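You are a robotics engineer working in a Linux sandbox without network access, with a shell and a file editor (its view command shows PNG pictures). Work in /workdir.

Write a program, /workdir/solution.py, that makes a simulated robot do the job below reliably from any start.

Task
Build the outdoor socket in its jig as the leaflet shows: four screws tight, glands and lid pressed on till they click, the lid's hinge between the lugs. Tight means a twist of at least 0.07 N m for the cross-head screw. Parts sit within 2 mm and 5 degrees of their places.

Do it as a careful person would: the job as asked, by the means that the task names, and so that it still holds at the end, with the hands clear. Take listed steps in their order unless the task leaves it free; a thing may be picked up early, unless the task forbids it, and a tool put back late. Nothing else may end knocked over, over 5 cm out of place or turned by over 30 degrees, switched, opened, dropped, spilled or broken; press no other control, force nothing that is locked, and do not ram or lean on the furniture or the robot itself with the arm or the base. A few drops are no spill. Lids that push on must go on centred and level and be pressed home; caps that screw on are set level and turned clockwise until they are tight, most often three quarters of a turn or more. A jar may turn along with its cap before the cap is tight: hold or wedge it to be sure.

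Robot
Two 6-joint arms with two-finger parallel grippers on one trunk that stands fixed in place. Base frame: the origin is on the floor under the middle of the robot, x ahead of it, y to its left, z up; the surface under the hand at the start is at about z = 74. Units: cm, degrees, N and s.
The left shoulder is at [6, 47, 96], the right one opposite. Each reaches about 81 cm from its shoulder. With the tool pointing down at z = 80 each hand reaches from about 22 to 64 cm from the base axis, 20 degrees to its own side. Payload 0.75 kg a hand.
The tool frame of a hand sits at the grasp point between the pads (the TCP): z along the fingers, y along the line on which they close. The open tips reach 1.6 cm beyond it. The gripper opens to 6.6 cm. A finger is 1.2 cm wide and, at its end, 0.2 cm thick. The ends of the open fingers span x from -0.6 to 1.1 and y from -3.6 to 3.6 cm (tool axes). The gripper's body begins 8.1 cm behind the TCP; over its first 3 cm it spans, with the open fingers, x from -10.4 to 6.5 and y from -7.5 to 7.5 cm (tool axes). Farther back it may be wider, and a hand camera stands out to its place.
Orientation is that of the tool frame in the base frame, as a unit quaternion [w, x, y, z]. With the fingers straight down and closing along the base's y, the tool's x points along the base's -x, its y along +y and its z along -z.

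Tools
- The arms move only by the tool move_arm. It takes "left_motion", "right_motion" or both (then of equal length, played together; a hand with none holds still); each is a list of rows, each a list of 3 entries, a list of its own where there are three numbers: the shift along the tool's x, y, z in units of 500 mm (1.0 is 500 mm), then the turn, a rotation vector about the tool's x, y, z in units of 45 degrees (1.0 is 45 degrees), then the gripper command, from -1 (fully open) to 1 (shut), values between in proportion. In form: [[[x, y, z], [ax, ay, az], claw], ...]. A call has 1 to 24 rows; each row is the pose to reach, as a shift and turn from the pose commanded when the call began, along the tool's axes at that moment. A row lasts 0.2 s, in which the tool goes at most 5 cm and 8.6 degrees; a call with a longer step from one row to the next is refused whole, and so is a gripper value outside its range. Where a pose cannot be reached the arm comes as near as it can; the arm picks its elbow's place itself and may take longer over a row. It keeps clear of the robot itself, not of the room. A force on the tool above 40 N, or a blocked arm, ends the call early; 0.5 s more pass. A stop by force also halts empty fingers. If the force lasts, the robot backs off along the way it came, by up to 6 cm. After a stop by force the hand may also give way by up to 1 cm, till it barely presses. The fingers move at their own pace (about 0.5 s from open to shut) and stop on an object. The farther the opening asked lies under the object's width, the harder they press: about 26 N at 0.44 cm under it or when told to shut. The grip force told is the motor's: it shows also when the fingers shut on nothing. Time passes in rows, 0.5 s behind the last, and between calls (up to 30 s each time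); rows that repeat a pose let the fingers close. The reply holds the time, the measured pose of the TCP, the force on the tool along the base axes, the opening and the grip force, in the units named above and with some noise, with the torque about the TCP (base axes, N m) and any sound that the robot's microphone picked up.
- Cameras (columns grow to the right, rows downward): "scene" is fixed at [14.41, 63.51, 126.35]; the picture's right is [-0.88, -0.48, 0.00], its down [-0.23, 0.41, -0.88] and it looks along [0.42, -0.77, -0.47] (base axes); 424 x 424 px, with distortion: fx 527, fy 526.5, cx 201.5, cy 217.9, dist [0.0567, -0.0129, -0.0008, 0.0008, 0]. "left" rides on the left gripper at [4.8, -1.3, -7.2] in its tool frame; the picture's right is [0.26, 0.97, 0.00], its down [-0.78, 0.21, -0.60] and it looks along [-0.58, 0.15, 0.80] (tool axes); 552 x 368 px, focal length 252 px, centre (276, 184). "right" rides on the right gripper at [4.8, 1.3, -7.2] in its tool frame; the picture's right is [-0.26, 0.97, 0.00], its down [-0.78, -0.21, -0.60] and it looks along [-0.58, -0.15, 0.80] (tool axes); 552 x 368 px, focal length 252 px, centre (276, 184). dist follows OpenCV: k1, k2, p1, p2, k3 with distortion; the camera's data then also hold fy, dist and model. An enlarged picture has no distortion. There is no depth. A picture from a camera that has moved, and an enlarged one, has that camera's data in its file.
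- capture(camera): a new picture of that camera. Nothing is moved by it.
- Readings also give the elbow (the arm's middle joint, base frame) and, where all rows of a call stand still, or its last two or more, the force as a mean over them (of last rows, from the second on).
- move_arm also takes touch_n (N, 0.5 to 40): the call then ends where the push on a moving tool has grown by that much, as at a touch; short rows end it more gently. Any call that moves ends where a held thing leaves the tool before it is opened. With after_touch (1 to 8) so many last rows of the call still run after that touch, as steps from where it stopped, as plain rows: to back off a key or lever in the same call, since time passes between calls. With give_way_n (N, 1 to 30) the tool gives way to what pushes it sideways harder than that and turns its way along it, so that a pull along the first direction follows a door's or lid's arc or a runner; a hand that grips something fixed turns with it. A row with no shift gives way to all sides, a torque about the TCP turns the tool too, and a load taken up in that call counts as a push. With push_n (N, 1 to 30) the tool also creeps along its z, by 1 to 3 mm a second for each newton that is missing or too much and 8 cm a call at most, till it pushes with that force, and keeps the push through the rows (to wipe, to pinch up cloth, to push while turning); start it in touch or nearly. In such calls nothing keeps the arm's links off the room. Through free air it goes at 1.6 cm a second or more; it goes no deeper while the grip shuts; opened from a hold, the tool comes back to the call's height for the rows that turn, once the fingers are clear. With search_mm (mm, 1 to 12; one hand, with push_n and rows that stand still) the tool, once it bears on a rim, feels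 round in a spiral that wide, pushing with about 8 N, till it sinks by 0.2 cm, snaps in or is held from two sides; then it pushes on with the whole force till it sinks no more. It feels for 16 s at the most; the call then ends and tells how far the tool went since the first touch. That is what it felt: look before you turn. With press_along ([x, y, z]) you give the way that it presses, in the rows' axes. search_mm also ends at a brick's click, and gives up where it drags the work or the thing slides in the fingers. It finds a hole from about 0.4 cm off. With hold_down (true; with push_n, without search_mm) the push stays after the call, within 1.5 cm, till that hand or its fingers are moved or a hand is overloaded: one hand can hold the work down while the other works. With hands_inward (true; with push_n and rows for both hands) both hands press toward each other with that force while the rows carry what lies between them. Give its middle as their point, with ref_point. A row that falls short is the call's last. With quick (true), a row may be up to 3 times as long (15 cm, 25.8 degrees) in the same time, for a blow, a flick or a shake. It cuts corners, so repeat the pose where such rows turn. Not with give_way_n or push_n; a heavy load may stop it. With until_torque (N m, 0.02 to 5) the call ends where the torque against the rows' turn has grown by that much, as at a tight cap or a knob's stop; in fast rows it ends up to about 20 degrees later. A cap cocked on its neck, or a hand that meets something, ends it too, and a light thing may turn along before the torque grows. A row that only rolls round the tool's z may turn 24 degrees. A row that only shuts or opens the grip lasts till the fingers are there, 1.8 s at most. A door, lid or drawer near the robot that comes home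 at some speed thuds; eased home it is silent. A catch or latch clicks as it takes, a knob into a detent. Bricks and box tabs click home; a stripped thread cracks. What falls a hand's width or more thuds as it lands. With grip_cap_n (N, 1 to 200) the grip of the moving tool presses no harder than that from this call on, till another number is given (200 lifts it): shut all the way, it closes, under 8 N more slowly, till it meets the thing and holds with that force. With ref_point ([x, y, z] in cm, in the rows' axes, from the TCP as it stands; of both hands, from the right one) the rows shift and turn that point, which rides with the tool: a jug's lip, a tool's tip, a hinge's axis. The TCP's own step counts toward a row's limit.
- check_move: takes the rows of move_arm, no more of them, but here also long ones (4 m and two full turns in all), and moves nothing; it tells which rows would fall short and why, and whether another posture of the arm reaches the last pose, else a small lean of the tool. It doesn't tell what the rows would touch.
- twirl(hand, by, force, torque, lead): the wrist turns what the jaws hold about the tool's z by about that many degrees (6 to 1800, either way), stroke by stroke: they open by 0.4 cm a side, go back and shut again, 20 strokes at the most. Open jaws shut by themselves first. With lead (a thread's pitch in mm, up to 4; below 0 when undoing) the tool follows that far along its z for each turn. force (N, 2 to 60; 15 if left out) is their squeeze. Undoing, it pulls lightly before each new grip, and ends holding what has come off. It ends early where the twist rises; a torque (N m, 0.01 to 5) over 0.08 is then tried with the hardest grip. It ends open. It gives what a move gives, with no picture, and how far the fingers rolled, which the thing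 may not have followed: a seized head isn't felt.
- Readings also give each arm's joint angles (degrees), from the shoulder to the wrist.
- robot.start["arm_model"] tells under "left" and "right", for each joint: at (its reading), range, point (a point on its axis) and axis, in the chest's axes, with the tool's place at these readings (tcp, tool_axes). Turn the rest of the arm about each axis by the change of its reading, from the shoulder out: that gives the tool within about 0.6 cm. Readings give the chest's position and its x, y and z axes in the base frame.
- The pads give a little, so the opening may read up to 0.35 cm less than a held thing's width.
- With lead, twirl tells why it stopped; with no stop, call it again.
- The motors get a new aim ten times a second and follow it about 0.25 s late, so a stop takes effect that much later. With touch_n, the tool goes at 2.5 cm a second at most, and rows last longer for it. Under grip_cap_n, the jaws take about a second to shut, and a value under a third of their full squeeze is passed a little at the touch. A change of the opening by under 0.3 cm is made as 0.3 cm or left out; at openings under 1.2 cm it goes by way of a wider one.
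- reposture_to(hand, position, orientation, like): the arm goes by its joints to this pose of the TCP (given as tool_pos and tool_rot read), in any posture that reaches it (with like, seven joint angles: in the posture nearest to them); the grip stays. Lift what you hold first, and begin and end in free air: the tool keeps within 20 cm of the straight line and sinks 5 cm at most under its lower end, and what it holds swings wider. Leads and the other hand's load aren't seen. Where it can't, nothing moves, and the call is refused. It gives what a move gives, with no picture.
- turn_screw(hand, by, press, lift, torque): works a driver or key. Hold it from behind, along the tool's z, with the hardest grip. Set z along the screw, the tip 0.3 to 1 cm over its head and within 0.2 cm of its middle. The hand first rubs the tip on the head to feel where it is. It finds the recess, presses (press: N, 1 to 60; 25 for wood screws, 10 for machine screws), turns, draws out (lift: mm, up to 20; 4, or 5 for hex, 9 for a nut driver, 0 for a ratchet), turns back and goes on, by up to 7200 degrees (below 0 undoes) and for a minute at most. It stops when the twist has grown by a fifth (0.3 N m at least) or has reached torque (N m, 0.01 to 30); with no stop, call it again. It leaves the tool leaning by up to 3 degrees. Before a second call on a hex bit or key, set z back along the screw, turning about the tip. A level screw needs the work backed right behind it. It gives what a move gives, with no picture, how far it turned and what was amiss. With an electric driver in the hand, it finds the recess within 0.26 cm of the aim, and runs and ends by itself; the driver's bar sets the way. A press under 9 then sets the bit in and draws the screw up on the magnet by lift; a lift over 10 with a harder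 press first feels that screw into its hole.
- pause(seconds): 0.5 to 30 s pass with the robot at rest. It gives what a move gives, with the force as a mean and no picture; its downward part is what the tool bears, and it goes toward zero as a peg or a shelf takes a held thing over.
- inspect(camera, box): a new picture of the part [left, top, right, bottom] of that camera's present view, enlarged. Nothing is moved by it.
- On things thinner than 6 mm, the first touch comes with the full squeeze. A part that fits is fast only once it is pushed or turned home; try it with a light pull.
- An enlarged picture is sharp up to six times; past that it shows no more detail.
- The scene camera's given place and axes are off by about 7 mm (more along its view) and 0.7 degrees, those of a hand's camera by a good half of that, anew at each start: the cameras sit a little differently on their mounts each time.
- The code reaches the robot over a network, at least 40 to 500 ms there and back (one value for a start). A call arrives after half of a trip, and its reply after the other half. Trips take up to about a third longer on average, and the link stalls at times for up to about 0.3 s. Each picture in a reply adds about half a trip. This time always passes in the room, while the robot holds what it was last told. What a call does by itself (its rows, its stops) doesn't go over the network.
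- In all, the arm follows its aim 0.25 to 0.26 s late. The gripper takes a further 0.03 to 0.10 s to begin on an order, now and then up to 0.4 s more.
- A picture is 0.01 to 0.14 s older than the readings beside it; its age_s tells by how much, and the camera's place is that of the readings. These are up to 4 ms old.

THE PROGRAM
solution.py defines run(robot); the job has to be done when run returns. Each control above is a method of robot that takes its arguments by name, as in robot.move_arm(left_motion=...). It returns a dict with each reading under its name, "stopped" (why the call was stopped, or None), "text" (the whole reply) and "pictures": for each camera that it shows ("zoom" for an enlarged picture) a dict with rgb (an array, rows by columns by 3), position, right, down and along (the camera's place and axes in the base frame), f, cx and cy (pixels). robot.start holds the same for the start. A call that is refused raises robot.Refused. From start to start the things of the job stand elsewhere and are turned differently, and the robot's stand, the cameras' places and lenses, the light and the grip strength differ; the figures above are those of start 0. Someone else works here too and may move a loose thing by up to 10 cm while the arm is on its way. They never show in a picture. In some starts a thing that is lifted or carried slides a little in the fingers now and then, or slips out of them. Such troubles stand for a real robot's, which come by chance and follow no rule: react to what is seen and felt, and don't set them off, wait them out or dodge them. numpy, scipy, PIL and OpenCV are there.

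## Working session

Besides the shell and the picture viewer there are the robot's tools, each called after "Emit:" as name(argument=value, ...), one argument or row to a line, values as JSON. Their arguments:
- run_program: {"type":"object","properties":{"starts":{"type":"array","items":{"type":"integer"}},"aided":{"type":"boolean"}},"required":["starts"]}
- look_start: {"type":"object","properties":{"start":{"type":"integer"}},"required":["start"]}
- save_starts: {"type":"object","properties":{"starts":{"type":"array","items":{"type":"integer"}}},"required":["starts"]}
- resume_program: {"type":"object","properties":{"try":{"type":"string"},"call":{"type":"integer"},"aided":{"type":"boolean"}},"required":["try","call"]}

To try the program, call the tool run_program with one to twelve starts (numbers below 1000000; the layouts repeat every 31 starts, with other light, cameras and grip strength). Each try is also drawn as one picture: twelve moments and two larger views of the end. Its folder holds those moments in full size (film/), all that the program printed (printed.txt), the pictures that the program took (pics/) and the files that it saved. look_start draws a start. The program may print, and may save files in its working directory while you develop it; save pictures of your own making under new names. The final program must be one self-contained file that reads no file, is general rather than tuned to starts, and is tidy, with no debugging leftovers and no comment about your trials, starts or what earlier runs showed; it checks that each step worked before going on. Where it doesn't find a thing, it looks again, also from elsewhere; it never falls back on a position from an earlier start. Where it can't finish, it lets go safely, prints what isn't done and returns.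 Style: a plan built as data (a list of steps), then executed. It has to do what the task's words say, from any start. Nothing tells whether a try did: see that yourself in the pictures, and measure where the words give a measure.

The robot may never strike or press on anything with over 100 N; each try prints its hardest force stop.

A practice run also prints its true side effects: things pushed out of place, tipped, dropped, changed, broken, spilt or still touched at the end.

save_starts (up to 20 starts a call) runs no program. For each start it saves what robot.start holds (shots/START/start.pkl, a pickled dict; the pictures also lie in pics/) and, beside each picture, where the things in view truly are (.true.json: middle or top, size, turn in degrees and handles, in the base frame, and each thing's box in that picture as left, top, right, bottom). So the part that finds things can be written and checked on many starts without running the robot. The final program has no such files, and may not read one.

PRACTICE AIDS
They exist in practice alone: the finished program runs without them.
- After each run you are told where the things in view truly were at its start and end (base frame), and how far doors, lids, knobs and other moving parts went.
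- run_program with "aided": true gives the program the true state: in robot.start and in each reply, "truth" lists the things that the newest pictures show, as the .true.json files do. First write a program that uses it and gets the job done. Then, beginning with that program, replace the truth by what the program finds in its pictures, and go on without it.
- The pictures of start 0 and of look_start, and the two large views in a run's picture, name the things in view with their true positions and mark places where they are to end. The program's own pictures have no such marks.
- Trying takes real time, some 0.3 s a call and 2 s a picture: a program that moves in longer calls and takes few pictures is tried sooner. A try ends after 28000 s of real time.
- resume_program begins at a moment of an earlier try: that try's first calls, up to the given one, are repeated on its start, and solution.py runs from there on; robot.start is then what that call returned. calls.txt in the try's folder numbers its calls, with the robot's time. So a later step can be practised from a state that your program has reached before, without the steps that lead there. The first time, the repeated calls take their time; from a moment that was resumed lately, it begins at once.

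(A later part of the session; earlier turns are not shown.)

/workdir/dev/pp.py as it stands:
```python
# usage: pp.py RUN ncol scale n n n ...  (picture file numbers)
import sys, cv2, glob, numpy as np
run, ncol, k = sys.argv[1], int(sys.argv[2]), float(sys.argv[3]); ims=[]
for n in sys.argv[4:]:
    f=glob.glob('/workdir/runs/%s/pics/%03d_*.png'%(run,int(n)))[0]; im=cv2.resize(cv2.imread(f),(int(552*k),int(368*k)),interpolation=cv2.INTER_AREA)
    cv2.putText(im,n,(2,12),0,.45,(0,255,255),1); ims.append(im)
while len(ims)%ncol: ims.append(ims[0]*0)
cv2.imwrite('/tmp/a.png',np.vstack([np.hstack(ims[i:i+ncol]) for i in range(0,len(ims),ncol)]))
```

View /tmp/a.png

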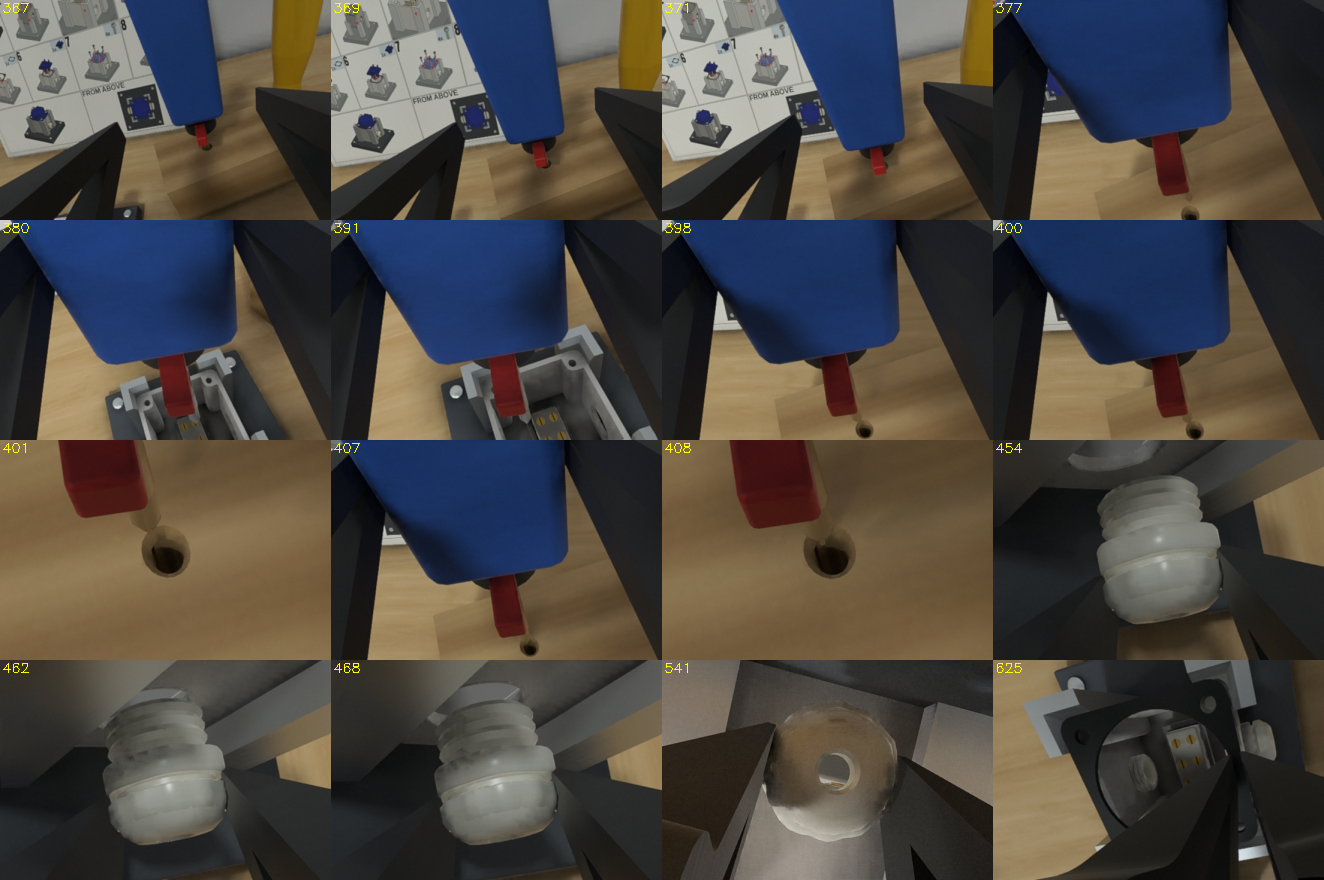

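```bash
cd /workdir && export OMP_NUM_THREADS=1 OPENBLAS_NUM_THREADS=1; python3 dev/pp.py 093_start399 3 0.85 361 382 393 620 622 626 630 631 665; grep -n "def place_strip" -A45 solution.py | head -80
```

```text
2436:    def place_strip(self):
2437-        """Gets the strip into its pocket.  If it has come to lie in the box the wrong way, it is first tipped out."""
2438-        if self.holder(self.box):
2439-            self.put_down(self.holder(self.box))
2440-        astray = self.strip_astray()
2441-        if astray is not None and (astray > 40 or self.shoves > 20):
2442-            self.empty_box()
2443-            astray = None
2444-        if self.box not in dict(self.jig.holds):
2445-            self.fit(self.box, self.seat_box)
2446-        if astray is None:
2447-            self.fit(self.strip, self.lay_strip)
2448-        if not self.strip.fixed:
2449-            self.nudge_strip()
2450-
2451-    def nudge_strip(self):
2452-        """Pushes the strip, which has caught on the rim of its pocket, with the driver's bit till it drops in."""
2453-        def tool(tip, z):
2454-            return pose(apply(seat, np.r_[np.clip(tip[:2], -2.25, 2.25), z]), upright) @ inv(arm.grip)
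2455-
2456-        strip = self.strip
2457-        seat = min(strip.alike(self.jig.T @ strip.seat), key=lambda T: norm(rotvec(inv(T) @ strip.T)))
2458-        arm = self.holder(self.driver) or self.take_driver()
2459-        upright, _ = self.stance(arm, seat[:3, 3])
2460-        self.travel(arm, tool(X, 7.5))
2461-        for k in range(12):
2462-            self.regard(arm)
2463-            if self.sits(arm, strip, seat):
2464-                break
2465-            self.shoves += 1
2466-            now = inv(seat) @ strip.T
2467-            spot, out = max(SHOVES, key=lambda s: (apply(now, s[0]) - s[0]) @ (s[1] * (1, 1.6, 0) + 0.5 * Z))
2468-            over = max((apply(now, spot) - spot) @ out, 0)
2469-            touch = apply(now, spot + Z) + 0.28 * out
2470-            start, end = touch + 0.3 * out, touch - (over + 0.06 + 0.01 * k) * out
2471-            tip = arm.grip[:3, 3]
2472-            arm.go(tool(start, 3.2), rest=2)
2473-            arm.settle(tool(start, 2.3), point=tip, within=0.1)
2474-            arm.go(tool(start, 0.75), step=0.3, rest=2)
2475-            arm.go(tool(end, 0.75), step=0.08, rest=2)
2476-            arm.go(tool(start, 0.9), step=0.2)
2477-            arm.go(tool(start, 3.2), step=0.5, rest=2)
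2478-        arm.go(tool(X, 3.2))
2479-        arm.go(tool(X, 7.5), rest=2)
2480-        if not strip.fixed:
2481-            raise Trouble('the terminal strip does not drop into its pocket')
```

View /tmp/a.png

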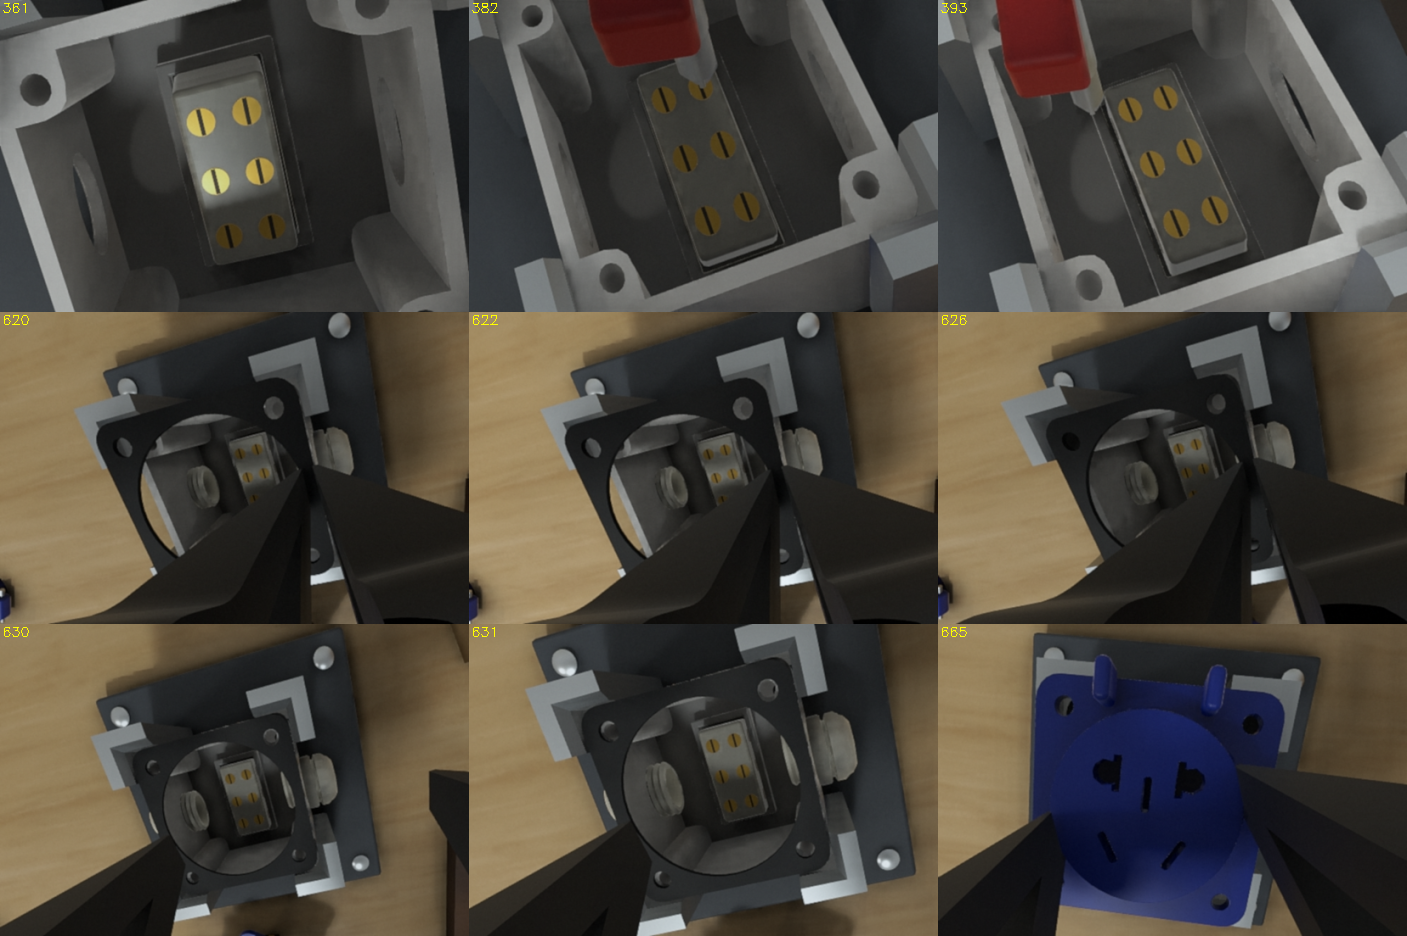

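```bash
cd /workdir && cmp solution.py runs/093_start403/solution.py && cmp solution.py runs/092_start380/solution.py && echo "file is the tried one"; cat runs/09[23]_start*/printed.txt | grep -c "slipped out"; grep -l "slipped out" runs/09[23]_start*/printed.txt | wc -l; cat runs/09[23]_start*/printed.txt | grep -v "slipped out" | sort | uniq -c
```

```text
file is the tried one
27
13
     24 The socket is built.
      1 Trying to lay the gasket on the box: the gasket cannot be lined up
      1 Trying to press in the left gland: the right arm fell short of a pose
      2 Trying to press in the right gland: the right gland did not click
```

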